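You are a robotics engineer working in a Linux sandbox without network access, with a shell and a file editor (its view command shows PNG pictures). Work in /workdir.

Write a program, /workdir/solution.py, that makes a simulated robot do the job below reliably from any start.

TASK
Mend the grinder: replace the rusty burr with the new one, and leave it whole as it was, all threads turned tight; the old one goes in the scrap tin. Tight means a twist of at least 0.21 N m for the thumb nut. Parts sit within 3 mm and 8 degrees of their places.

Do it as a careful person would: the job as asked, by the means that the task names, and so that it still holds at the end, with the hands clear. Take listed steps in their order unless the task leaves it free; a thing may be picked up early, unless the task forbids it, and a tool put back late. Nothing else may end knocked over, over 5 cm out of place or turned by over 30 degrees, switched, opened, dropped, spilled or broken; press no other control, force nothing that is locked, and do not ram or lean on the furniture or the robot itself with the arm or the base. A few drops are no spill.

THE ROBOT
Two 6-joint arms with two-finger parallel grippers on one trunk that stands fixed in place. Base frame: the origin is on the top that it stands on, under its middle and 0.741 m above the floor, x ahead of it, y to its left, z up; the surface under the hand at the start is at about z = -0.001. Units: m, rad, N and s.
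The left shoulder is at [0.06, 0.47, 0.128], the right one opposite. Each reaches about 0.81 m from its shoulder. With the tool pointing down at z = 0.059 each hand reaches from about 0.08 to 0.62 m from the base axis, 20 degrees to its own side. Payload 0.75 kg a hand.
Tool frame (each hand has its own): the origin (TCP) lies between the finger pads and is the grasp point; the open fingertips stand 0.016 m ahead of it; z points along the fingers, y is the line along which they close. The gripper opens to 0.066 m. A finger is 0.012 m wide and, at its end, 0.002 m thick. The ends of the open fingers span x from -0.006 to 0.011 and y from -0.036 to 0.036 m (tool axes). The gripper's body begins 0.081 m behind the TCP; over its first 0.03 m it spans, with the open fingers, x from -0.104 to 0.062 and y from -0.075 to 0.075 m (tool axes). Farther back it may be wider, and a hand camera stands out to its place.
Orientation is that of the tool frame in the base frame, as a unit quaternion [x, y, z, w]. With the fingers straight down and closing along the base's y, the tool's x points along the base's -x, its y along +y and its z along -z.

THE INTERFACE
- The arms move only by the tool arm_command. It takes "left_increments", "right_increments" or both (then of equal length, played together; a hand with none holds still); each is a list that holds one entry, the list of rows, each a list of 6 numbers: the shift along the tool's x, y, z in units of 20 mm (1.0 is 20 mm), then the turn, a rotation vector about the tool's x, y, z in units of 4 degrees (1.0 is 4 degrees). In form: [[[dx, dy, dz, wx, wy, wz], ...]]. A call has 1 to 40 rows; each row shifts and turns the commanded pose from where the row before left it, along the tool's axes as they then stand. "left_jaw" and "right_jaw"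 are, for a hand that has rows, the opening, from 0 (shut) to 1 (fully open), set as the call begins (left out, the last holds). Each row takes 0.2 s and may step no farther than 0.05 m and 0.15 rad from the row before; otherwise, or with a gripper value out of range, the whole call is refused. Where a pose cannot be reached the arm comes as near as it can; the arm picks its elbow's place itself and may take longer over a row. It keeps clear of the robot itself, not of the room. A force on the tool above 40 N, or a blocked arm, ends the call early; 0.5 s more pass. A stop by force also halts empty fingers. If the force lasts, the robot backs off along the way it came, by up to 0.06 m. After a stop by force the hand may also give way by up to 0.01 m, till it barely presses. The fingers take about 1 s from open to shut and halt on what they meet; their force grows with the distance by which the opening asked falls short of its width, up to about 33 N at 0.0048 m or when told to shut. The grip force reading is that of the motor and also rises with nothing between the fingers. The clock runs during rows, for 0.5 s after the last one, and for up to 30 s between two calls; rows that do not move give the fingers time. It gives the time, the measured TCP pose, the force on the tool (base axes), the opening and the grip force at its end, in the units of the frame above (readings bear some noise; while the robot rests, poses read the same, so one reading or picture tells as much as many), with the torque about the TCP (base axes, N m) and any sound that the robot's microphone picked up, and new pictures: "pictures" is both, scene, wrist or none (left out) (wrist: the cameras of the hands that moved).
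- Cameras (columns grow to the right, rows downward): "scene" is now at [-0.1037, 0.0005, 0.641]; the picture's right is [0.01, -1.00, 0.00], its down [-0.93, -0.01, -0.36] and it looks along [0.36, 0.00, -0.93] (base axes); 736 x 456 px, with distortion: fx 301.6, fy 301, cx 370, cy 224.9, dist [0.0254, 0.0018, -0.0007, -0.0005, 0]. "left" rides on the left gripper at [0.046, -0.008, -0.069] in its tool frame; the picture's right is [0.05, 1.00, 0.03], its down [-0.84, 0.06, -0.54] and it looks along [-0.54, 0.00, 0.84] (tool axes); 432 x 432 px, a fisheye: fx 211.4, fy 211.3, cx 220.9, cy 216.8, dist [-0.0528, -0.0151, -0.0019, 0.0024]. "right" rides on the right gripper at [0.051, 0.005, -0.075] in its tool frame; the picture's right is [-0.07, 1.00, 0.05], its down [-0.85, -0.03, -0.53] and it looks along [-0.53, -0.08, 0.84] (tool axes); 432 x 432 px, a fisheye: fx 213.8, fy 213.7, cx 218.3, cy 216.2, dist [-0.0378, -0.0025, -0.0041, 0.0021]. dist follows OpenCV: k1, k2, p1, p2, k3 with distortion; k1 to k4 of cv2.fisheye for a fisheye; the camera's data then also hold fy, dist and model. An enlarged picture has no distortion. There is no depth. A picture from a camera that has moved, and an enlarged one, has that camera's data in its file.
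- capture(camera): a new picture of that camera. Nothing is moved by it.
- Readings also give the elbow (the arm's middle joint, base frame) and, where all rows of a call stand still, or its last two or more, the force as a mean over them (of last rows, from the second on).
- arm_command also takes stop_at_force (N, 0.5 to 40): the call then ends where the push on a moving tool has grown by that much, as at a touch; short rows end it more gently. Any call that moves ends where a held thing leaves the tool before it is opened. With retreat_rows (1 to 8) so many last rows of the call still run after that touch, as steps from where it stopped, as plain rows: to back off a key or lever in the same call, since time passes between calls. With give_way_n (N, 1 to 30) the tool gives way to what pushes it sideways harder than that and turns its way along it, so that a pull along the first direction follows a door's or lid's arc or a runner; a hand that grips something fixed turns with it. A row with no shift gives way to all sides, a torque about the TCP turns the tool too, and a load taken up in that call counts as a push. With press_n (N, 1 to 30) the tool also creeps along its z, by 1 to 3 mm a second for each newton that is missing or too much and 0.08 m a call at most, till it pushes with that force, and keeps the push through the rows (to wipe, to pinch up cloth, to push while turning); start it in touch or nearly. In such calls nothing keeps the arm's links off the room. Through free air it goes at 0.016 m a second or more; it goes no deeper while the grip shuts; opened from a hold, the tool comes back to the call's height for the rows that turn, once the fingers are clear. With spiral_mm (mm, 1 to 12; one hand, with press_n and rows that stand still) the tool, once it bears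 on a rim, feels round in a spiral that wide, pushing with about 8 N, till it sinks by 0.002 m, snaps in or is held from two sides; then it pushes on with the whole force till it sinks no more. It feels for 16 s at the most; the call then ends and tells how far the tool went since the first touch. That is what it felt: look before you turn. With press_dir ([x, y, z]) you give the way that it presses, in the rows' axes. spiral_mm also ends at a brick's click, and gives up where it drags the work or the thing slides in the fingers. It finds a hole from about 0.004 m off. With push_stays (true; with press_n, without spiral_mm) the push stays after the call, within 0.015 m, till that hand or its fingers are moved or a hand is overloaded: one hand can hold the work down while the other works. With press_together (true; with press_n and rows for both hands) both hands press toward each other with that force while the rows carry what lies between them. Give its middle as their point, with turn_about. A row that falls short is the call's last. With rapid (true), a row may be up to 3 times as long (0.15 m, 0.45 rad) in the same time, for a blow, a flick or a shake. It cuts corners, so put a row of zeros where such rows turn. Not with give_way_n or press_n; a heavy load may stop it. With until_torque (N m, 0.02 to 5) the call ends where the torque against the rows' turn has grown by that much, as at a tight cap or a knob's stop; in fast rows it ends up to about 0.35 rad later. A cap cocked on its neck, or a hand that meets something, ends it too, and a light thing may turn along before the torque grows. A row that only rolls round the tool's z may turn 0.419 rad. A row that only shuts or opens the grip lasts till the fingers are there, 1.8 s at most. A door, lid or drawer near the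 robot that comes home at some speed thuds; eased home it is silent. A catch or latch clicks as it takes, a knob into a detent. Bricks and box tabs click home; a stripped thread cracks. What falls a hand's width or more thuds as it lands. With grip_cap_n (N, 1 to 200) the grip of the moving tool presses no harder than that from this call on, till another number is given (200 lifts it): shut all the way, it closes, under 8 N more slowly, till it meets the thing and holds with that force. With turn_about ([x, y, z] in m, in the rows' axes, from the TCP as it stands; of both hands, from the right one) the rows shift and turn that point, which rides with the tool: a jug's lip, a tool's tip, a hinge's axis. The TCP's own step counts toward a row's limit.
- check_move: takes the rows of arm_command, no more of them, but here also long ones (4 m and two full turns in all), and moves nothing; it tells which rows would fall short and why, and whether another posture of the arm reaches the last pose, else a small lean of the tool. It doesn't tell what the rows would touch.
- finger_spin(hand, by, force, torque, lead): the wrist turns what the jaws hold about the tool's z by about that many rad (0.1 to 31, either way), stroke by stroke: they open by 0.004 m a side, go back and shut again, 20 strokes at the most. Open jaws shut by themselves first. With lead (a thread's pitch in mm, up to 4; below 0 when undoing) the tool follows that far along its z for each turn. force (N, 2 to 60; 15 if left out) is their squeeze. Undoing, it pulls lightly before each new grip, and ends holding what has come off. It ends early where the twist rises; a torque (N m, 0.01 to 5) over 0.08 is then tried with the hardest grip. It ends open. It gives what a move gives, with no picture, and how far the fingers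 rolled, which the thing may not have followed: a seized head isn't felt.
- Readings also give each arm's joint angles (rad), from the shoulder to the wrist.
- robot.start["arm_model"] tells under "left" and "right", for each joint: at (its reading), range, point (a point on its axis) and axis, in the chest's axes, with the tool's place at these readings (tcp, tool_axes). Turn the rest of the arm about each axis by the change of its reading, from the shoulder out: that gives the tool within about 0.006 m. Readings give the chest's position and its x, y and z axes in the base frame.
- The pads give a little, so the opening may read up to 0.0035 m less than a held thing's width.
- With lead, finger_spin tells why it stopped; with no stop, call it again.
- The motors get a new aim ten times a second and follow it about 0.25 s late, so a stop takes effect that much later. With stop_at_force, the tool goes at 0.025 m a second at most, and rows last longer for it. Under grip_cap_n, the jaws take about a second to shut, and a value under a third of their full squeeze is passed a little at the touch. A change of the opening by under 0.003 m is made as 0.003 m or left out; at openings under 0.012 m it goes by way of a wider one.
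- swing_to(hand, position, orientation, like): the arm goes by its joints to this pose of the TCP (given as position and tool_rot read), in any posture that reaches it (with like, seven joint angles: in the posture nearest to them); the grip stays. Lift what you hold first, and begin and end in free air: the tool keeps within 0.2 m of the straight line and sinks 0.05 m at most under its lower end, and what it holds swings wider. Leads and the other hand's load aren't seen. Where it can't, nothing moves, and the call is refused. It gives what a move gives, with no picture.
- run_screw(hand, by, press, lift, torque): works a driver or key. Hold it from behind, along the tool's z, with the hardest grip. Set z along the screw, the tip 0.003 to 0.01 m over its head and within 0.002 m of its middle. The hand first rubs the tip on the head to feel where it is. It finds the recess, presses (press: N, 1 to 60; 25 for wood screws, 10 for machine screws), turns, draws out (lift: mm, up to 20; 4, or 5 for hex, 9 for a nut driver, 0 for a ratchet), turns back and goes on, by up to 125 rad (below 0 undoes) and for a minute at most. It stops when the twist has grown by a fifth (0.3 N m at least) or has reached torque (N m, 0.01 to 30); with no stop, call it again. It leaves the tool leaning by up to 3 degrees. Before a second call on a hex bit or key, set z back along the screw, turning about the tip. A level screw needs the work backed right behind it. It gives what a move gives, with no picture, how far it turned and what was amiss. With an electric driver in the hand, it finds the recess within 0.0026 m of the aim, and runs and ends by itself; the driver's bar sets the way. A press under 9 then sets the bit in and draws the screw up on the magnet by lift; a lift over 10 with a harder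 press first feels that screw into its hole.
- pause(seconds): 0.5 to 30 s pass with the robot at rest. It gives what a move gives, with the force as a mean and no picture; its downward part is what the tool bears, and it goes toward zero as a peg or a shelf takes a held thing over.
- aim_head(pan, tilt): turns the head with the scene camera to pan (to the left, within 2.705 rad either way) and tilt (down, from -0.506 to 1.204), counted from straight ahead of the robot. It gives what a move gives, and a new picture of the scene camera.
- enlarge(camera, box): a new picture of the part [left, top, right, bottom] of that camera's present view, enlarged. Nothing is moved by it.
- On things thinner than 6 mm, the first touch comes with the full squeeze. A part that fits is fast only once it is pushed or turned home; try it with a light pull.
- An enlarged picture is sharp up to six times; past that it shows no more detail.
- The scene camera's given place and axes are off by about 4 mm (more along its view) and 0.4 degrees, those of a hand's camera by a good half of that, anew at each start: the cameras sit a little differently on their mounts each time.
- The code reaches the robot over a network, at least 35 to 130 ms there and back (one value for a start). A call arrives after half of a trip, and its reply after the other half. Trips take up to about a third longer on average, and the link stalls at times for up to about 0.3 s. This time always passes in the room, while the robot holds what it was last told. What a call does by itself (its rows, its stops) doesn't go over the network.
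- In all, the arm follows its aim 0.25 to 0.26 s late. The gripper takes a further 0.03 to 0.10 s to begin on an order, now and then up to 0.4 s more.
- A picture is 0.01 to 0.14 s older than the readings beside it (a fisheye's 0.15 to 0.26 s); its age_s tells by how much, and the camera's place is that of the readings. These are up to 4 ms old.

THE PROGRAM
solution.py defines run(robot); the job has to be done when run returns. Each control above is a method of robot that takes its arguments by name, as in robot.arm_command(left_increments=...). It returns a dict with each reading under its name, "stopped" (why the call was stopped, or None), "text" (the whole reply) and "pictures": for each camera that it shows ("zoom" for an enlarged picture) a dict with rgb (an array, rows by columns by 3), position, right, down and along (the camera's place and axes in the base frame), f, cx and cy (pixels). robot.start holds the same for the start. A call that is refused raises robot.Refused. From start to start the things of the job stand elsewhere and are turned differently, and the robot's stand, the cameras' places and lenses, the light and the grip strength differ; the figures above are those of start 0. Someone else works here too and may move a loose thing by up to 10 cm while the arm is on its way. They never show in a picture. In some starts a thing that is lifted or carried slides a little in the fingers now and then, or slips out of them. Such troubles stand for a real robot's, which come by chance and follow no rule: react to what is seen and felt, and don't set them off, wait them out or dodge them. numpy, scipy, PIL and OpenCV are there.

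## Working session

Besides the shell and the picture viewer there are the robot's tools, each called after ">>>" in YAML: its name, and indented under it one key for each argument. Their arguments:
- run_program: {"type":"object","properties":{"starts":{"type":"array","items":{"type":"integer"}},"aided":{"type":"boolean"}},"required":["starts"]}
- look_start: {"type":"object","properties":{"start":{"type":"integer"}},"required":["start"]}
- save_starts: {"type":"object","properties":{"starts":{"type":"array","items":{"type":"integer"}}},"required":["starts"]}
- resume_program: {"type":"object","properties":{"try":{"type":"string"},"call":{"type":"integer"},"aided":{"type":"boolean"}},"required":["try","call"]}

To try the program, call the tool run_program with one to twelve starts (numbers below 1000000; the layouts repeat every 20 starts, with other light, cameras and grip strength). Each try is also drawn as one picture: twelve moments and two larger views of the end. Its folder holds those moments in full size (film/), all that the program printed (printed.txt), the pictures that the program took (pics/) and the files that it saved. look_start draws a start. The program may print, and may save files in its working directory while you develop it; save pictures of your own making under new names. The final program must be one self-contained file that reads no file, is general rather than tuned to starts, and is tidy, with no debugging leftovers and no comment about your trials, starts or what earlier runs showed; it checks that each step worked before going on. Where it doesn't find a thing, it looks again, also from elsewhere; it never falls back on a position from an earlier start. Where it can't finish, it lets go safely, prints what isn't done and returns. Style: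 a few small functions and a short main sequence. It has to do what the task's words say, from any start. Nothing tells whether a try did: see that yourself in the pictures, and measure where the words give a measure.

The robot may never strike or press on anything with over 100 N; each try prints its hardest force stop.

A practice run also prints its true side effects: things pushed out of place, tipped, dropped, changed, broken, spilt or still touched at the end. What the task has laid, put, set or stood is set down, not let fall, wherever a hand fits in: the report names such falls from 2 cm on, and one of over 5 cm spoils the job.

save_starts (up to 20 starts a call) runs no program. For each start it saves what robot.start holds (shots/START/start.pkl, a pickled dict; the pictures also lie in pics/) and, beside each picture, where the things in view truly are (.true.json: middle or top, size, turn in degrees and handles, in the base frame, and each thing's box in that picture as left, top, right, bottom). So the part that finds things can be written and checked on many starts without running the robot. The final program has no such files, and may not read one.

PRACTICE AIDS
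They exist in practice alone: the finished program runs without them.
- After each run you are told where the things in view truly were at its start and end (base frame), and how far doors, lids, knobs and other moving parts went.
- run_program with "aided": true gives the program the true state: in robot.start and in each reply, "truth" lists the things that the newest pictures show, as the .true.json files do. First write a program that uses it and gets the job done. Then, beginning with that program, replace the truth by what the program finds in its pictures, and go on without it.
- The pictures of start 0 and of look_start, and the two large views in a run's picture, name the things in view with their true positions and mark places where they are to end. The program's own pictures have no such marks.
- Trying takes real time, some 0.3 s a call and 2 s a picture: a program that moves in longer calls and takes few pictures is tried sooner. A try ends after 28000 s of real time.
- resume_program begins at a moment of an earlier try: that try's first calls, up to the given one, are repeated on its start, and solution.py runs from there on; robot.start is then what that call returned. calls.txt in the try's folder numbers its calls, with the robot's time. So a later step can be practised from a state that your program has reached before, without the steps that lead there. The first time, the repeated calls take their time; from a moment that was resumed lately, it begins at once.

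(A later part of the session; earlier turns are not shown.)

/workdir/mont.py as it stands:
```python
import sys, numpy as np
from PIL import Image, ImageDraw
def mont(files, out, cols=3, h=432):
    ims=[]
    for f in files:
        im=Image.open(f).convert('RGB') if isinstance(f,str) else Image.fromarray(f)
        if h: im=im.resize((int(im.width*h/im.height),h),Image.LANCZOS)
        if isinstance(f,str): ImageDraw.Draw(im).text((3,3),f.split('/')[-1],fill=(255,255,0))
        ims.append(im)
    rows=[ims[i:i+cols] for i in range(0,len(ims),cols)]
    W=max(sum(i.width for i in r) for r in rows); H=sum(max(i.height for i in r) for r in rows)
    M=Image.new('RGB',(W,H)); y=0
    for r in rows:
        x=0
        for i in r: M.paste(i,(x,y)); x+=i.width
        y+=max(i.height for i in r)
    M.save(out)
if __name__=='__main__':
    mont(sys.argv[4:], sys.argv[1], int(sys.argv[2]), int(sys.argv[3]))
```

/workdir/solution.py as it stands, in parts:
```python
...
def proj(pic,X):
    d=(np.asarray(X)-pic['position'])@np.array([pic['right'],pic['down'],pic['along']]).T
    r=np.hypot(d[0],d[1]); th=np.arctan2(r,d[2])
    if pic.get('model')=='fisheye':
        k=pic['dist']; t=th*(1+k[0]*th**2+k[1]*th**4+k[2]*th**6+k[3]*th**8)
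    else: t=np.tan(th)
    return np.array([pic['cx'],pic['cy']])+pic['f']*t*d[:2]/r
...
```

View /workdir/pics/m.png

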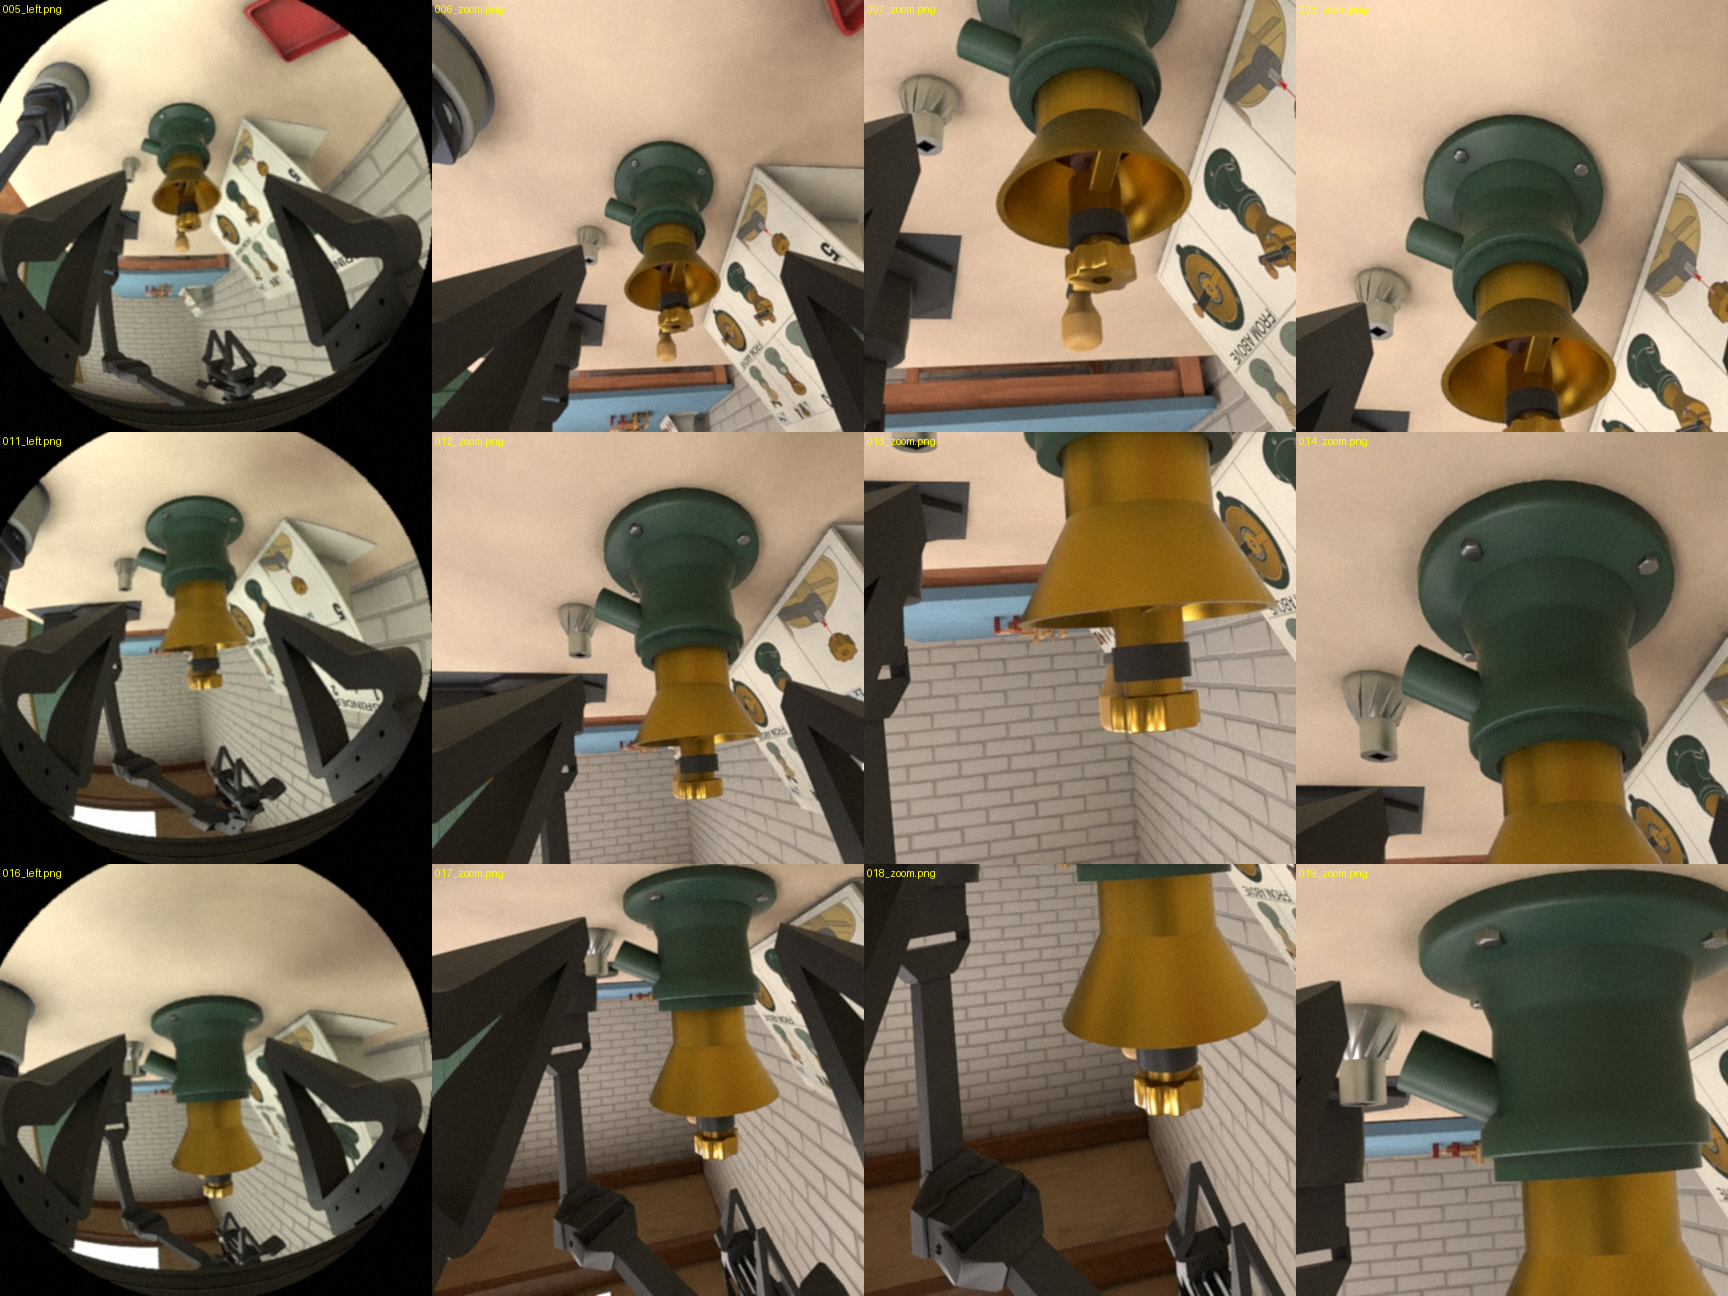

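View /workdir/pics/m2.png

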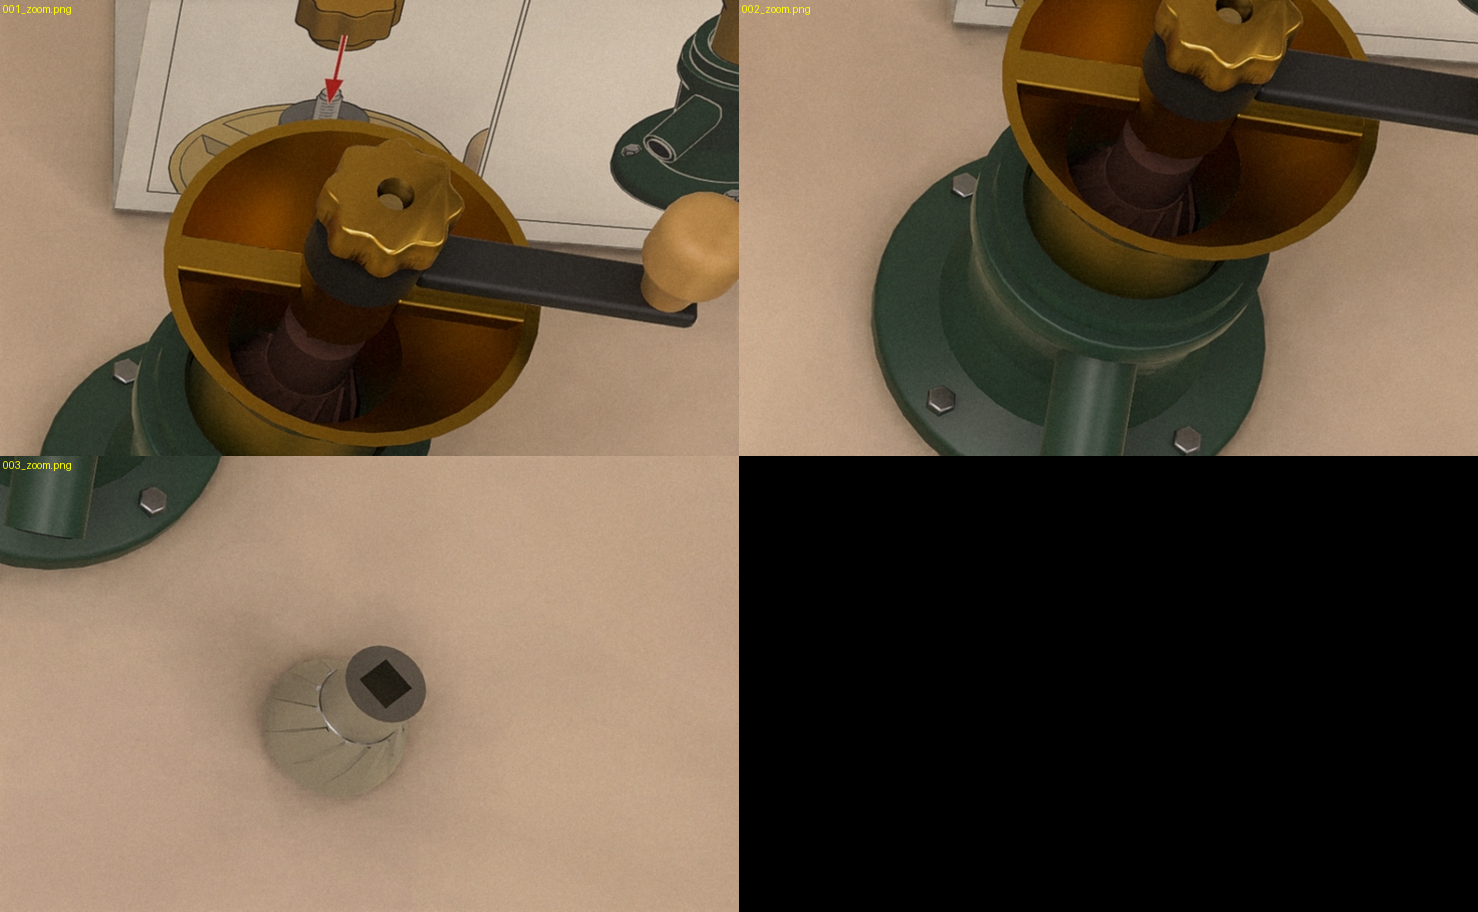

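```bash
mkdir -p /workdir/dev; cd /workdir/dev; cat > vis.py <<'EOF'
import cv2
import numpy as np
from scipy.ndimage import gaussian_filter1d
from scipy.spatial.transform import Rotation

MM = 0.001
X, Y, Z = np.eye(3)


# ---------------------------------------------------------------- poses (4 x 4 matrices)

def pose(position=(0, 0, 0), turn=(0, 0, 0)):
    T = np.eye(4)
    T[:3, :3], T[:3, 3] = Rotation.from_rotvec(turn).as_matrix(), position
    return T


def step(v):
    return pose(v[:3], v[3:])


def unstep(T):
    return np.r_[T[:3, 3], Rotation.from_matrix(T[:3, :3]).as_rotvec()]


def apply(T, points):
    return np.asarray(points) @ T[:3, :3].T + T[:3, 3]


def unit(v):
    return v / (np.linalg.norm(v, axis=-1, keepdims=True) + 1e-12)


inv = np.linalg.inv


# ---------------------------------------------------------------- shapes (mm)

class Lathe:
    """A turned solid: a closed (radius, height) outline; the corners listed in `rings` show as edges."""

    def __init__(self, outline, rings, limbs=(), at=(0, 0, 0)):
        self.outline, self.at = np.array(outline, float) * MM, np.array(at) * MM
        self.rings, self.limbs = rings, limbs
        self.section = np.zeros((800, 300), np.uint8)
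        cv2.fillPoly(self.section, [np.int32(np.round(self.outline * 4000)) + (0, 2)], 1)

    def holds(self, p):
        p = (p - self.at) * 4000
        row, column = np.clip(p[..., 2] + 2.5, 0, 799), np.minimum(np.hypot(p[..., 0], p[..., 1]) + 0.5, 299)
        return self.section[row.astype(int), column.astype(int)] > 0

    def edges(self, eye):
        for r, z in self.outline[list(self.rings)]:
            a = np.linspace(0, 2 * np.pi, int(28 + r / MM * 1.6), endpoint=False)
            yield self.at + np.c_[r * np.cos(a), r * np.sin(a), 0 * a + z], np.c_[-np.sin(a), np.cos(a), 0 * a]
        x, y, h = eye - self.at
        for i in self.limbs:
            (r0, z0), (r1, z1) = self.outline[i:i + 2]
            cosine = (r0 + (r1 - r0) * (h - z0) / (z1 - z0)) / np.hypot(x, y)
            for a in np.arctan2(y, x) + np.array([1, -1]) * np.arccos(cosine) if abs(cosine) < 0.95 else ():
                out = np.array([np.cos(a), np.sin(a), 0])
                yield line(self.at + r0 * out + z0 * Z, self.at + r1 * out + z1 * Z)


class Block:
    """A box between two corners; `solid` is false for a hole."""

    def __init__(self, low, high, axes=(0, 1, 2), solid=True):
        self.ends, self.axes, self.solid = np.array([low, high]) * MM, axes, solid

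    def holds(self, p):
        return np.all((p > self.ends[0]) & (p < self.ends[1]), axis=-1) & self.solid

    def edges(self, eye):
        for axis in self.axes:
            for i, j in ((0, 0), (0, 1), (1, 0), (1, 1)):
                ends = self.ends.copy()
                ends[:, axis - 1], ends[:, axis - 2] = ends[i, axis - 1], ends[j, axis - 2]
                yield line(*ends)


def line(a, b):
    n = int(5 + np.linalg.norm(b - a) / (4 * MM))
    return a + np.outer((np.arange(n) + 0.5) / n, b - a), np.tile(unit(b - a), (n, 1))


def visible_edges(model, eye, others=()):
    """Points and directions of the model's edges that can be seen from `eye`; `others` are (model, pose) in its frame."""
    points, tangents = map(np.vstack, zip(*(edge for shape in model for edge in shape.edges(eye))))
    reach = np.linalg.norm(eye - points, axis=1)[:, None, None]
    rays = points[:, None] + unit(eye - points)[:, None] * np.minimum(np.geomspace(0.002, 0.25, 70)[:, None], reach)
    seen = np.ones(len(points), bool)
    for shapes, T in ((model, np.eye(4)), *others):
        local = apply(inv(T), rays)
        for shape in shapes:
            seen &= shape.holds(local).sum(1) < 2
    return points[seen], tangents[seen]


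# ---------------------------------------------------------------- pictures

class View:
    """A picture with its camera; `pose` takes camera axes (right, down, along) to the frame in use."""

    def __init__(self, picture, correction=np.eye(4)):
        self.rgb = np.ascontiguousarray(picture['rgb'][..., :3])
        self.size = np.array(self.rgb.shape[1::-1])
        self.f = np.array([picture['f'], picture.get('fy', picture['f'])])
        self.centre = np.array([picture['cx'], picture['cy']])
        self.dist, self.fisheye = np.array(picture.get('dist', np.zeros(5)), float), picture.get('model') == 'fisheye'
        axes = Rotation.from_matrix(np.array([picture[k] for k in ('right', 'down', 'along')]).T)
        self.pose = correction @ pose(picture['position'], axes.as_rotvec())
        self.tones = cv2.GaussianBlur(np.log(self.rgb.astype(np.float32) + 25), (0, 0), 0.8)

    def project(self, points):
        p, k = apply(inv(self.pose), points), self.dist
        if self.fisheye:
            r = np.hypot(p[..., 0], p[..., 1])[..., None] + 1e-12
            t = np.arctan2(r, p[..., 2:])
            return self.centre + self.f * p[..., :2] / r * t * np.polyval([*k[3::-1], 1], t * t)
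        q = p[..., :2] / np.maximum(p[..., 2:], 1e-3)
        rr = np.sum(q * q, -1, keepdims=True)
        q = q * (1 + k[0] * rr + k[1] * rr * rr + 2 * (q @ k[3:1:-1])[..., None]) + rr * k[3:1:-1]
        return self.centre + self.f * q

    def shows(self, pixels, margin=3):
        return np.all((pixels > margin) & (pixels < self.size - 1 - margin), axis=-1)

    def sample(self, image, pixels):
        pixels = pixels.astype(np.float32)
        return cv2.remap(image, pixels[..., 0], pixels[..., 1], cv2.INTER_LINEAR, borderMode=cv2.BORDER_REPLICATE)

    def edge_maps(self, spread):
        """For eight directions, how sure it is that an edge crosses that way within `spread` pixels."""
        gx, gy = (cv2.Sobel(self.tones, cv2.CV_32F, *d) / 8 for d in ((1, 0), (0, 1)))
        xx, yy, xy = ((a * b).sum(2) for a, b in ((gx, gx), (gy, gy), (gx, gy)))
        contrast, angle = np.hypot(xx - yy, 2 * xy), np.arctan2(2 * xy, xx - yy)
        disc = cv2.getStructuringElement(cv2.MORPH_ELLIPSE, (2 * int(spread / 2) + 1,) * 2)
        maps = (contrast / (contrast + 0.003) * np.maximum(np.cos(angle - k * np.pi / 4), 0) ** 2 for k in range(8))
        return np.array([cv2.GaussianBlur(cv2.dilate(m.astype(np.float32), disc), (0, 0), spread / 2) for m in maps])

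    def edge_offsets(self, pixels, normals, reach):
        """How far along its normal each pixel is from the likeliest edge, and that edge's weight."""
        s = np.arange(-int(reach) - 3, int(reach) + 4.0)
        rays = pixels[:, None] + normals[:, None] * s[:, None]
        profile = sum(self.sample(self.tones, rays + k * normals[:, None, ::-1] * (1, -1)) for k in (-2, -1, 0, 1, 2)) / 5
        g = np.linalg.norm(profile[:, 2:] - profile[:, :-2], axis=2) / 2
        before, peak, after = g[:, :-2], g[:, 1:-1], g[:, 2:]
        weight = peak ** 2 / (peak ** 2 + 0.04 ** 2) * ((peak >= before) & (peak > after) & (peak > 0.015))
        where = s[2:-2] + 0.5 * (after - before) / np.maximum(2 * peak - before - after, 1e-6)
        best = np.arange(len(g)), np.argmax(weight * np.exp(-(s[2:-2] / reach) ** 2), axis=1)
        return np.clip(where[best], -99, 99), weight[best]


def edge_terms(view, model, T, others):
    """Pixels, normals and the pixels' change with a small step of the model's pose."""
    points, tangents = visible_edges(model, (inv(T) @ view.pose)[:3, 3], [(m, inv(T) @ P) for m, P in others])
    pixels = view.project(apply(T, points))
    keep = view.shows(pixels)
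    points, tangents, pixels = points[keep], tangents[keep], pixels[keep]
    normals = unit(view.project(apply(T, points + 1e-5 * tangents)) - pixels)[:, ::-1] * (1, -1)
    slopes = np.stack([view.project(apply(T @ step(d), points)) - pixels for d in np.eye(6) * 1e-5], -1) / 1e-5
    return pixels, normals, slopes


def search(views, model, T, spread, others=()):
    """The pose within the covariance `spread` of T whose edges lie best on those of the pictures."""
    rng = np.random.default_rng(0)
    terms = [(v, *edge_terms(v, model, T, others)) for v in views]
    terms = [t for t in terms if len(t[1])]
    mean, cloud = np.zeros(6), spread
    if not terms:
        return T
    for _ in range(6):
        steps = rng.multivariate_normal(mean, cloud, 1500)
        score = -0.002 * np.sum(steps @ inv(spread) * steps, 1) * sum(len(t[1]) for t in terms)
        for view, pixels, normals, slopes in terms:
            moves = np.einsum('nij,mj->mni', slopes, steps).astype(np.float32)
            maps = view.edge_maps(np.clip(moves.std(0).mean() / 3, 1.5, 10))
            u, v = np.moveaxis(np.clip(pixels + moves + 0.5, 0, view.size - 1).astype(int), -1, 0)
            way = np.round(np.arctan2(normals[:, 1], normals[:, 0]) / np.pi * 8).astype(int) % 8
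            score += maps[way, v, u].sum(1)
        elite = steps[np.argsort(-score)[:40]]
        mean, cloud = elite.mean(0), 1.3 * np.cov(elite.T) + 0.02 * cloud
    return T @ step(elite[0])


def refine(views, model, T, guess, spread, others=(), reaches=(6, 4, 3, 2, 2)):
    """Fit the model's edges to the pictures, starting at T; gives the pose, its covariance and the share of edges found."""
    for reach in reaches:
        rows, offsets, weights = [np.zeros((0, 6))], [[]], [[]]
        for view in views:
            pixels, normals, slopes = edge_terms(view, model, T, others)
            if len(pixels):
                offset, weight = view.edge_offsets(pixels, normals, reach)
                rows.append(np.einsum('ni,nij->nj', normals, slopes)), offsets.append(offset), weights.append(weight)
        J, offset, weight = np.vstack(rows), np.concatenate(offsets), np.concatenate(weights)
        back, d = unstep(inv(T) @ guess), np.zeros(6)
        for _ in range(4):
            w = weight / (1 + ((offset - J @ d) / (0.4 * reach)) ** 2) ** 2 / 4
            covariance = inv(J.T * w @ J + inv(spread))
            d = covariance @ (J.T @ (w * offset) + inv(spread) @ back)
        T = T @ step(d)
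    return T, covariance, np.sum((np.abs(offset - J @ d) < 1.5) * np.minimum(2 * weight, 1)) / max(len(offset), 30)
EOF
cat > dv.py <<'EOF'
import json, sys, glob, pickle
sys.path.insert(0,'/workdir'); sys.path.insert(0,'/workdir/dev')
from vis import *
from PIL import Image
from mont import mont
np.set_printoptions(precision=4, suppress=True, linewidth=160)
def load(path):
    path=path.replace('.png','')
    d=json.load(open(path+'.json')); d['rgb']=np.array(Image.open(path+'.png').convert('RGB')); return d
def pic(run,n):
    return load(glob.glob(f'/workdir/runs/{run:03d}_*/pics/{n:03d}_*.png')[0])
def draw(view, items, others=(), k=2, img=None):
    im=cv2.resize(view.rgb,None,fx=k,fy=k,interpolation=cv2.INTER_CUBIC) if img is None else img
    for n,(model,T) in enumerate(items):
        px,nr,_=edge_terms(view,model,T,list(others)+[it for j,it in enumerate(items) if j!=n])
        if not len(px): continue
        off,w=view.edge_offsets(px,nr,2)
        for p,o,ww in zip(px,off,w):
            q=(p+0.5)*k-0.5
            cv2.circle(im,(int(round(q[0]*16)),int(round(q[1]*16))),20,(0,255,255) if abs(o)<1.5 and ww>0.2 else (255,0,255),-1,cv2.LINE_AA,4)
    return im
def cov(mm,deg):
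    return np.diag(np.r_[np.broadcast_to(mm,3)*MM,np.radians(np.broadcast_to(deg,3))]**2)
def carry(spread,A):
    # covariance of a step in frame a -> step in frame b, where A is the pose of a in b
    R,p=A[:3,:3],A[:3,3]; M=np.zeros((6,6)); M[:3,:3]=M[3:,3:]=R; M[:3,3:]=np.cross(p,R.T).T
    return M@spread@M.T
def fmt(T):
    v=unstep(T); return f'{np.round(v[:3]*1000,1)} mm {np.round(np.degrees(v[3:]),2)} deg'
def rectify(view,G,k=6,w=70,z0=-10,z1=200):
    eye=(inv(G)@view.pose)[:3,3]; side=unit(np.cross(Z,eye*[1,1,0]))
    r,z=np.meshgrid(np.arange(-w*k,w*k)/k,np.arange(z1*k,z0*k,-1)/k)
    P=(r[...,None]*side+z[...,None]*Z)*MM
    px=view.project(apply(G,P)); im=view.sample(view.rgb,px)*view.shows(px,0)[...,None].astype(np.uint8)
    im=np.ascontiguousarray(im)
    for rr in range(-w+10,w,10):
        for zz in range(z0+10,z1,10):
            cv2.drawMarker(im,((rr+w)*k,(z1-zz)*k),(255,255,255),cv2.MARKER_CROSS,5)
        cv2.putText(im,str(rr),((rr+w)*k-8,12),0,0.4,(0,255,255))
    for zz in range(z0+10,z1,10): cv2.putText(im,str(zz),(0,(z1-zz)*k+4),0,0.4,(0,255,255))
    return im
EOF
cat > m1.py <<'EOF'
from dv import *
BASE=[Lathe([(0,0),(56,0),(56,6),(38,10),(33,25),(33,62),(38,68),(38,76),(36,76),(36,83),(29,83),(29,75),(0,75)],[1,2,9],[4,6,8])]
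HOP=[Lathe([(24,75),(27,75),(27,107),(46,141),(43,141),(24,107)],[3,4],[1,2]),Lathe([(5,127),(12,127),(12,153),(5,153)],[],[1]),Lathe([(0,153),(14,153),(14,165),(0,165)],[1,2],[1]),Lathe([(0,170),(15,170),(15,182),(0,182)],[],[])]
M=BASE+HOP
G=pose([0.216,-0.067,0],[0,0,np.radians(-84)])
ims=[]
for ns in ([1,2],[6,7,8],[12,13,14],[17,18,19]):
    vs=[View(pic(5,n)) for n in ns]
    S=carry(cov(8,3) if ns[0]>3 else cov(4,.4),inv(G)@vs[0].pose)
    T=search(vs[:1],M,G,S)
    T,C,q=refine(vs,M,T,G,S)
    print(ns,q,fmt(inv(vs[0].pose)@G@inv(T)@vs[0].pose))
    ims+= [draw(v,[(M,T)]) for v in vs[-2:]]
    if ns[0]==17: Image.fromarray(np.hstack([rectify(v,T) for v in vs[1:]])).save('../pics/r.png')
mont(ims,'../pics/m.png',4,500)
EOF
time python3 m1.py
```

```text
[1, 2] 0.5165567707614739 [ -5.1   0.8 -12.1] mm [ 0.48  0.39 -0.27] deg
[6, 7, 8] 0.6599615372875406 [-3.  -2.7 -0.5] mm [-0.72  0.08  4.1 ] deg
[12, 13, 14] 0.599761262914892 [-7.4  2.5  5.1] mm [ 0.46 -3.17  4.69] deg
[17, 18, 19] 0.5561784280288545 [-9.5  8.   4.4] mm [ 1.97 -4.26  4.15] deg
real	0m4.701s
user	0m4.348s
sys	0m0.346s
```

View /workdir/pics/m.png

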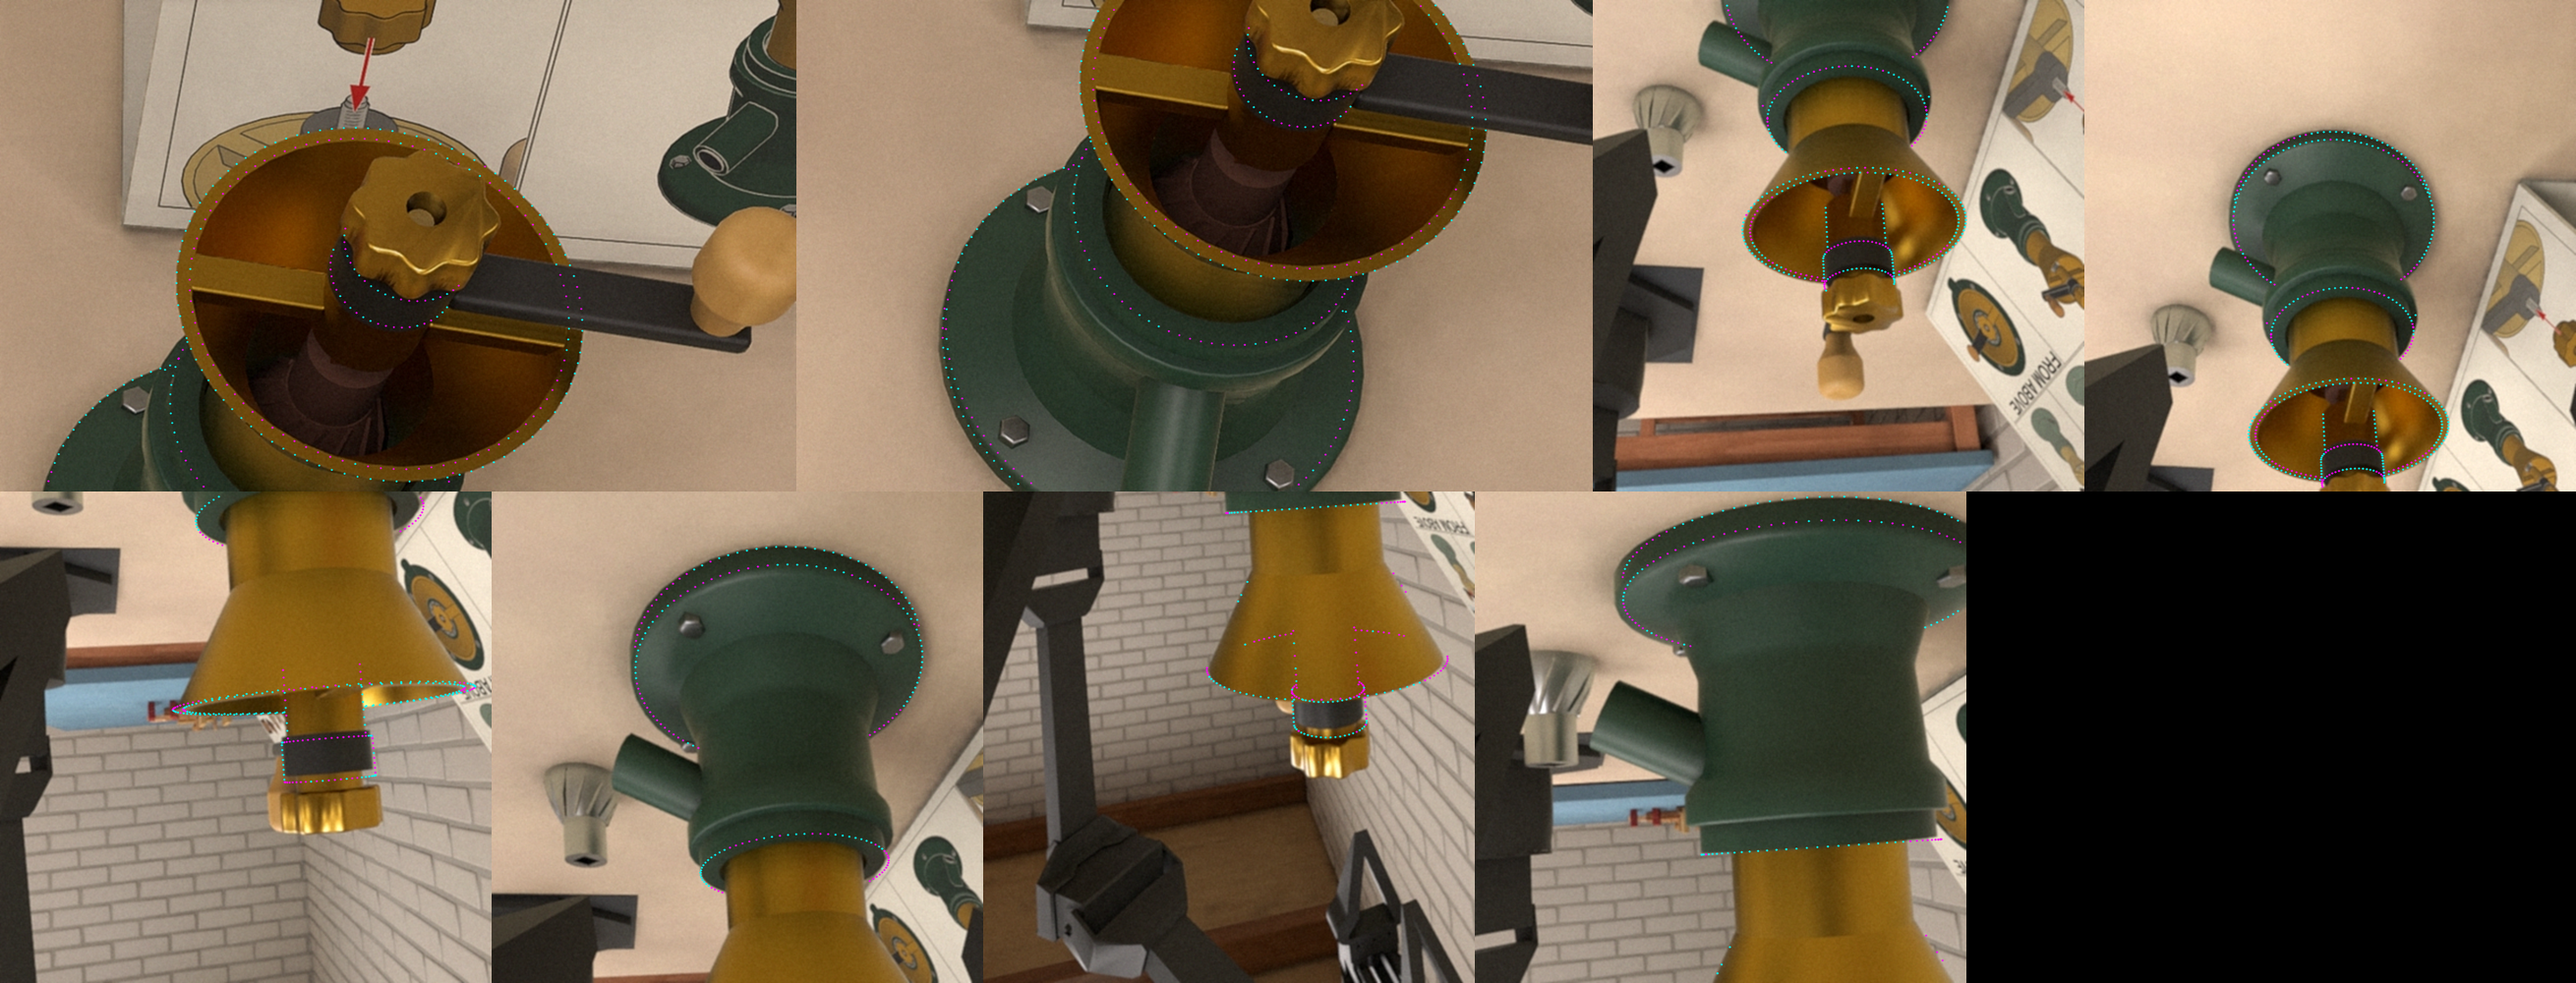

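View /workdir/pics/r.png

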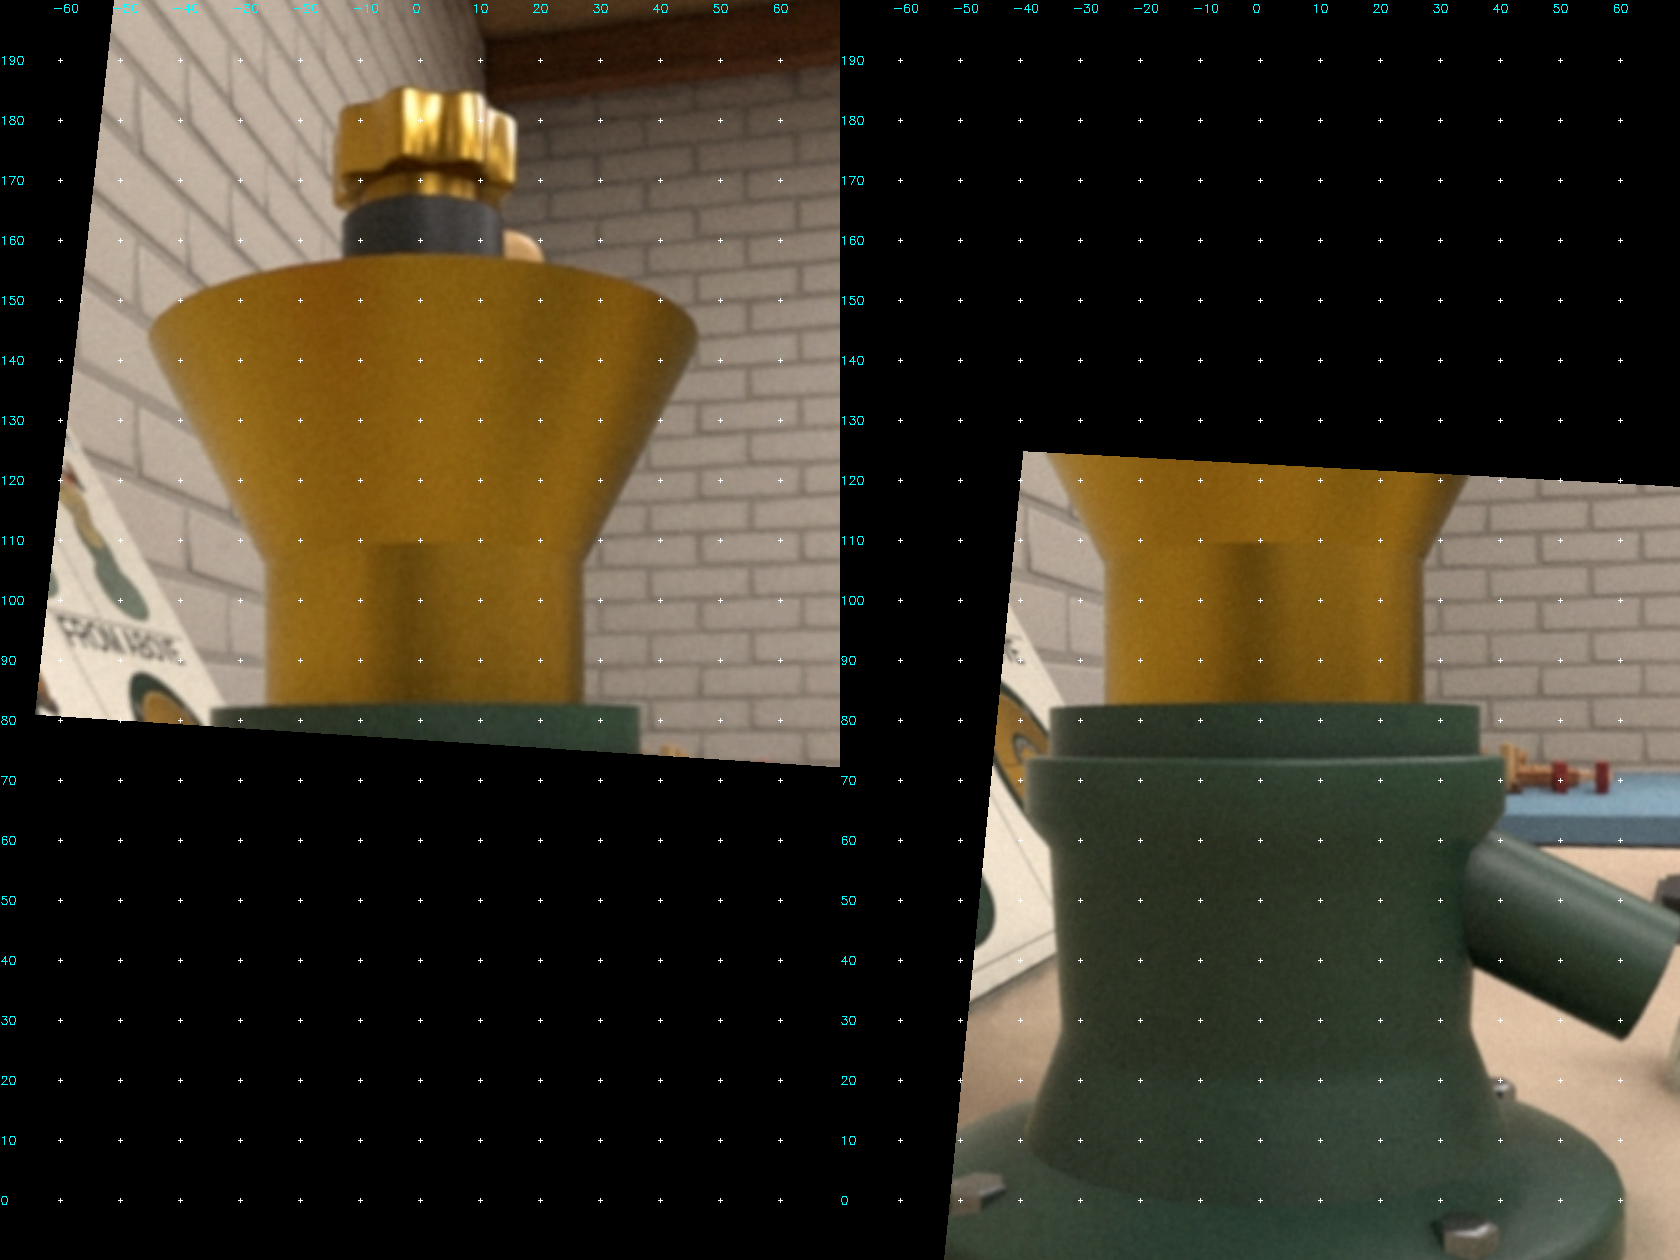

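```bash
cd /workdir/dev; python3 - <<'EOF'
s=open('vis.py').read()
s=s.replace("""        self.section = np.zeros((800, 300), np.uint8)
        cv2.fillPoly(self.section, [np.int32(np.round(self.outline * 4000)) + (0, 2)], 1)
""","""        section = cv2.fillPoly(np.zeros((800, 300), np.uint8), [np.int32(np.round(self.outline * 4000)) + (0, 2)], 1)
        self.section = cv2.erode(section, np.ones((5, 5), np.uint8))
""")
s=s.replace("return np.all((p > self.ends[0]) & (p < self.ends[1]), axis=-1) & self.solid","return np.all((p > self.ends[0] + 0.3 * MM) & (p < self.ends[1] - 0.3 * MM), axis=-1) & self.solid")
s=s.replace("np.minimum(np.geomspace(0.002, 0.25, 70)[:, None], reach)","np.minimum(np.arange(0.001, 0.22, 0.0015)[:, None], reach)")
s=s.replace("seen &= shape.holds(local).sum(1) < 2","seen &= ~shape.holds(local).any(1)")
open('vis.py','w').write(s)
EOF
cat > model0.py <<'EOF'
BASE=[Lathe([(0,0),(57,0),(57,7),(40,8),(34,28),(36,60),(40,66),(40,74),(36,75),(36,83),(29,83),(29,75),(0,75)],[1,2,7,9],[3,4,6,8])]+[Lathe([(0,7),(3.5,7),(3.5,10),(0,10)],[2],at=(34*a,34*b,0)) for a in (1,-1) for b in (1,-1)]
HOPPER=[Lathe([(24,75),(26.5,75),(26.5,107),(46,142),(42.5,142),(24,107)],[3,4],[1,2]),Lathe([(5,127),(12,127),(12,153),(5,153)],[],[1]),Block((-43,-5,136),(43,5,141),[0])]
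CRANK=[Lathe([(0,153),(13.5,153),(13.5,164),(0,164)],[1,2],[1]),Block((12,-7,156),(77,7,162),[0])]
NUT=[Lathe([(3.7,169),(14,169),(14,181),(3.7,181)],[3],[])]
EOF
cat > rough.py <<'EOF'
np.set_printoptions(precision=4, suppress=True, linewidth=150)
def cov(mm,deg):
    return np.diag(np.r_[np.broadcast_to(mm,3)*MM,np.radians(np.broadcast_to(deg,3))]**2)
def carry(spread,A):
    R,p=A[:3,:3],A[:3,3]; M=np.zeros((6,6)); M[:3,:3]=M[3:,3:]=R; M[:3,3:]=np.cross(p,R.T).T
    return M@spread@M.T
def fmt(T):
    v=unstep(T); return f'{np.round(v[:3]*1000,1)} mm {np.round(np.degrees(v[3:]),2)} deg'
def tool(p,yaw,tilt=0):
    return pose(p,yaw*Z)@pose(turn=(np.pi-tilt)*Y)
class Arm:
    def __init__(s,robot,side):
        s.robot,s.side=robot,side; s.r=robot.start; s.D=np.eye(4); s.pic=robot.start['pictures'][side]; s.mount=inv(s.read())@View(s.pic).pose
    def read(s): return pose(s.r[s.side+'_position'],Rotation.from_quat(s.r[s.side+'_tool_rot']).as_rotvec())
    def true(s): return s.read()@s.D
    def say(s,tag):
        print(tag,'t',s.r['t'],s.true()[:3,3],'F',s.r[s.side+'_ft_force'],s.r[s.side+'_ft_torque'],'w',s.r[s.side+'_grip_width'],s.r[s.side+'_grip_force'],s.r['stopped'],{k:v for k,v in s.r.items() if not k.startswith(('left','right','chest','head','truth','pictures','text','t','stopped'))})
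    def rows(s,rows,jaw=None,**kw):
        kw[s.side+'_increments']=[[list(map(float,r)) for r in rows]]
        if jaw is not None: kw[s.side+'_jaw']=jaw
        s.r=s.robot.arm_command(**kw); return s.r
    def go(s,goal,n=1,size=0.02,**kw):
        for i in range(n):
            d=unstep(inv(s.read())@goal@inv(s.D))
            k=int(min(40,max(1,np.ceil(max(np.linalg.norm(d[:3])/size,np.linalg.norm(d[3:])/0.12)))))
            P=[step(d*j/k) for j in range(k+1)]
            s.rows([unstep(inv(a)@b)/np.r_[[0.02]*3,[np.radians(4)]*3] for a,b in zip(P,P[1:])],**kw)
    def jaw(s,w,**kw): return s.rows([[0]*6]*2,jaw=w,**kw)
    def zoom(s,p,radius):
        v=View(s.pic); v.pose=s.true()@s.mount
        c=v.project(np.array(p)); h=max(36,v.f[0]*radius/np.linalg.norm(v.pose[:3,3]-p))
        b=np.clip(np.r_[c-h,c+h],0,432).astype(int)
        z=View(s.robot.enlarge(camera=s.side,box=b.tolist())['pictures']['zoom']); z.pose=v.pose
        return z
    def locate(s,model,G,sp=(8,3)):
        s.rows([[0]*6]); v=s.zoom(apply(G,(0,0,0.1)),0.09)
        S=carry(cov(*sp),inv(G)@s.true())
        T=search([v],model,G,S); T,C,q=refine([v],model,T,G,S)
        s.D=inv(s.read())@G@inv(T)@s.true()
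        print('locate',round(q,2),fmt(s.D),s.r[s.side+'_joint angles'])
def scene_zoom(robot,p,h=38):
    c=View(robot.start['pictures']['scene']).project(np.array(p))
    return robot.enlarge(camera='scene',box=[int(c[0]-h*1.6),int(c[1]-h),int(c[0]+h*1.6),int(c[1]+h)])
EOF
cat > e1.py <<'EOF'
def run(robot):
    T={t['name']:t for t in robot.start['truth']}
    h=T['brass hopper']; G=pose([*h['centre'][:2],h['foot_top_z'][0]-0.075],np.radians(h['yaw'])*Z)
    a=Arm(robot,'right'); g=G[:3,3]
    yaw=np.arctan2(g[1]+0.47,g[0]-0.06); M=BASE+HOPPER+CRANK+NUT
    a.go(tool(g+0.26*Z,yaw),2); a.locate(M,G)
    a.go(tool(g+0.21*Z,yaw),2); a.locate(M,G,(4,1.5))
    a.go(tool(g+0.205*Z,yaw),3); a.locate(M,G,(2,1))
    a.go(tool(g+0.187*Z,yaw),3,jaw=0.7); a.locate(M,G,(2,1)); a.say('at nut')
    scene_zoom(robot,g+0.17*Z)
    for i in range(3):
        a.r=robot.finger_spin(hand='right',by=-20,lead=-1.25,force=20,torque=1.0); a.say('spin'); print(a.r['text'][:400]); print(a.r['text'][-400:])
        a.zoom(g+0.17*Z,0.04); scene_zoom(robot,g+0.17*Z)
        if a.r['right_grip_width']<0.033: break
EOF
cat > mk.sh <<'EOF'
#!/bin/bash
cd /workdir/dev; cat "$@" > ../solution.py
EOF
chmod +x mk.sh; ./mk.sh vis.py model0.py rough.py e1.py
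```

```text
(no output)
```

>>> run_program:
  starts: [4]
  aided: true

```text
start 4: the program ran to its end; ended at 237 s after 28 calls; force stops 0; side effects: none; picture: runs/006_start4/film.png
truly, at the start (base frame, m): new burr middle [0.135, -0.167, 0.022], turned 141.0 degrees; brass hopper middle [0.216, -0.067, 0.114], turned -84.0 degrees; grinder handle middle [0.219, -0.101, 0.171], turned -84.0 degrees; thumb nut middle [0.216, -0.067, 0.173], turned -84.0 degrees; rusty burr middle [0.216, -0.067, 0.097], turned -84.0 degrees; scrap tin top [0.303, 0.194, 0.004], turned -121.0 degrees; leaflet middle [0.442, -0.202, 0.132], turned -79.0 degrees; scrap tin middle [0.303, 0.194, 0.014], turned -121.0 degrees
truly, at the end (base frame, m): new burr middle [0.135, -0.167, 0.022], turned 141.0 degrees; brass hopper middle [0.216, -0.067, 0.114], turned -84.0 degrees; grinder handle middle [0.219, -0.101, 0.171], turned -84.0 degrees; thumb nut middle [0.216, -0.067, 0.176], turned 37.0 degrees; rusty burr middle [0.216, -0.067, 0.097], turned -84.0 degrees; scrap tin top [0.303, 0.194, 0.004], turned -121.0 degrees; leaflet middle [0.442, -0.202, 0.132], turned -79.0 degrees; scrap tin middle [0.303, 0.194, 0.014], turned -121.0 degrees
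.02, -0.24, -0.04]
left_grip_width: 0.0661
left_grip_force: 0.1
left_joint angles: [0.003, -0.33, 0.0, 1.573, -0.003, 1.913, 0.002]
left_elbow: [0.019, 0.4701, 0.4311]
right_position: [0.2168, -0.0646, 0.184]
right_tool_r
]
right_mean force: [-1.08, -2.86, -1.68]
right_ft_torque: [0.16, -0.11, 0.0]
right_grip_width: 0.0661
right_grip_force: 0.1
right_joint angles: [1.223, 0.269, 0.0, 1.363, -0.049, 1.518, -3.014]
right_elbow: [0.107, -0.341, 0.4009]
chest position: [-0.0, -0.0001, 0.1281]
chest axes: [[1.0, 0.0, 0.0], [0.0, 1.0, 0.0], [0.0, 0.0, 1.0]]
head pan, tilt: [0.281, 1.141]
fingers rolled: -7.016
strokes: 5
spin t 170.5 [ 0.2188 -0.0601  0.1891] F [0.8, 0.5, -0.1] [0.01, -0.1, 0.0] w 0.0661 0.0 None {'fingers rolled': -4.049, 'strokes': 4}
t: 170.5
left_position: [0.3005, 0.4699, 0.3281]
left_tool_rot: [0.0, 1.0, 0.002, -0.007]
left_ft_force: [-1.6, 1.0, -0.8]
left_mean force: [-1.48, 0.24, -1.64]
left_ft_torque: [-0.08, -0.21, -0.04]
left_grip_width: 0.0661
left_grip_force: 0.0
left_joint angles: [0.003, -0.33, 0.0, 1.573, -0.003, 1.913, 0.002]
left_elbow: [0.019, 0.4701, 0.4311]
right_position: [0.2173, -0.0628, 0.1858]
right_tool
1]
right_mean force: [-0.08, 0.82, -0.28]
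right_ft_torque: [0.01, -0.1, 0.0]
right_grip_width: 0.0661
right_grip_force: 0.0
right_joint angles: [1.227, 0.274, 0.0, 1.349, -0.054, 1.527, -3.063]
right_elbow: [0.1072, -0.3398, 0.401]
chest position: [-0.0, -0.0001, 0.1281]
chest axes: [[1.0, 0.0, 0.0], [0.0, 1.0, 0.0], [0.0, 0.0, 1.0]]
head pan, tilt: [0.281, 1.141]
fingers rolled: -4.049
strokes: 4
spin t 237.0 [ 0.2197 -0.0618  0.188 ] F [-0.8, -3.3, -2.4] [0.12, -0.12, 0.0] w 0.0661 0.0 None {'fingers rolled': -3.892, 'strokes': 5}
t: 237.0
left_position: [0.3005, 0.4699, 0.3281]
left_tool_rot: [0.0, 1.0, 0.002, -0.007]
left_ft_force: [-1.2, -0.1, -1.6]
left_mean force: [-1.6, 0.15, -1.79]
left_ft_torque: [-0.04, -0.18, 0.0]
left_grip_width: 0.0661
left_grip_force: 0.1
left_joint angles: [0.003, -0.33, 0.0, 1.573, -0.003, 1.913, 0.002]
left_elbow: [0.019, 0.4701, 0.4311]
right_position: [0.2173, -0.0637, 0.1847]
right_tool_r
right_mean force: [-1.32, -3.45, -2.07]
right_ft_torque: [0.12, -0.12, 0.0]
right_grip_width: 0.0661
right_grip_force: 0.0
right_joint angles: [1.227, 0.276, 0.0, 1.347, -0.054, 1.532, -2.674]
right_elbow: [0.1069, -0.3389, 0.3999]
chest position: [-0.0, -0.0001, 0.1281]
chest axes: [[1.0, 0.0, 0.0], [0.0, 1.0, 0.0], [0.0, 0.0, 1.0]]
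head pan, tilt: [0.281, 1.141]
fingers rolled: -3.892
strokes: 5
```

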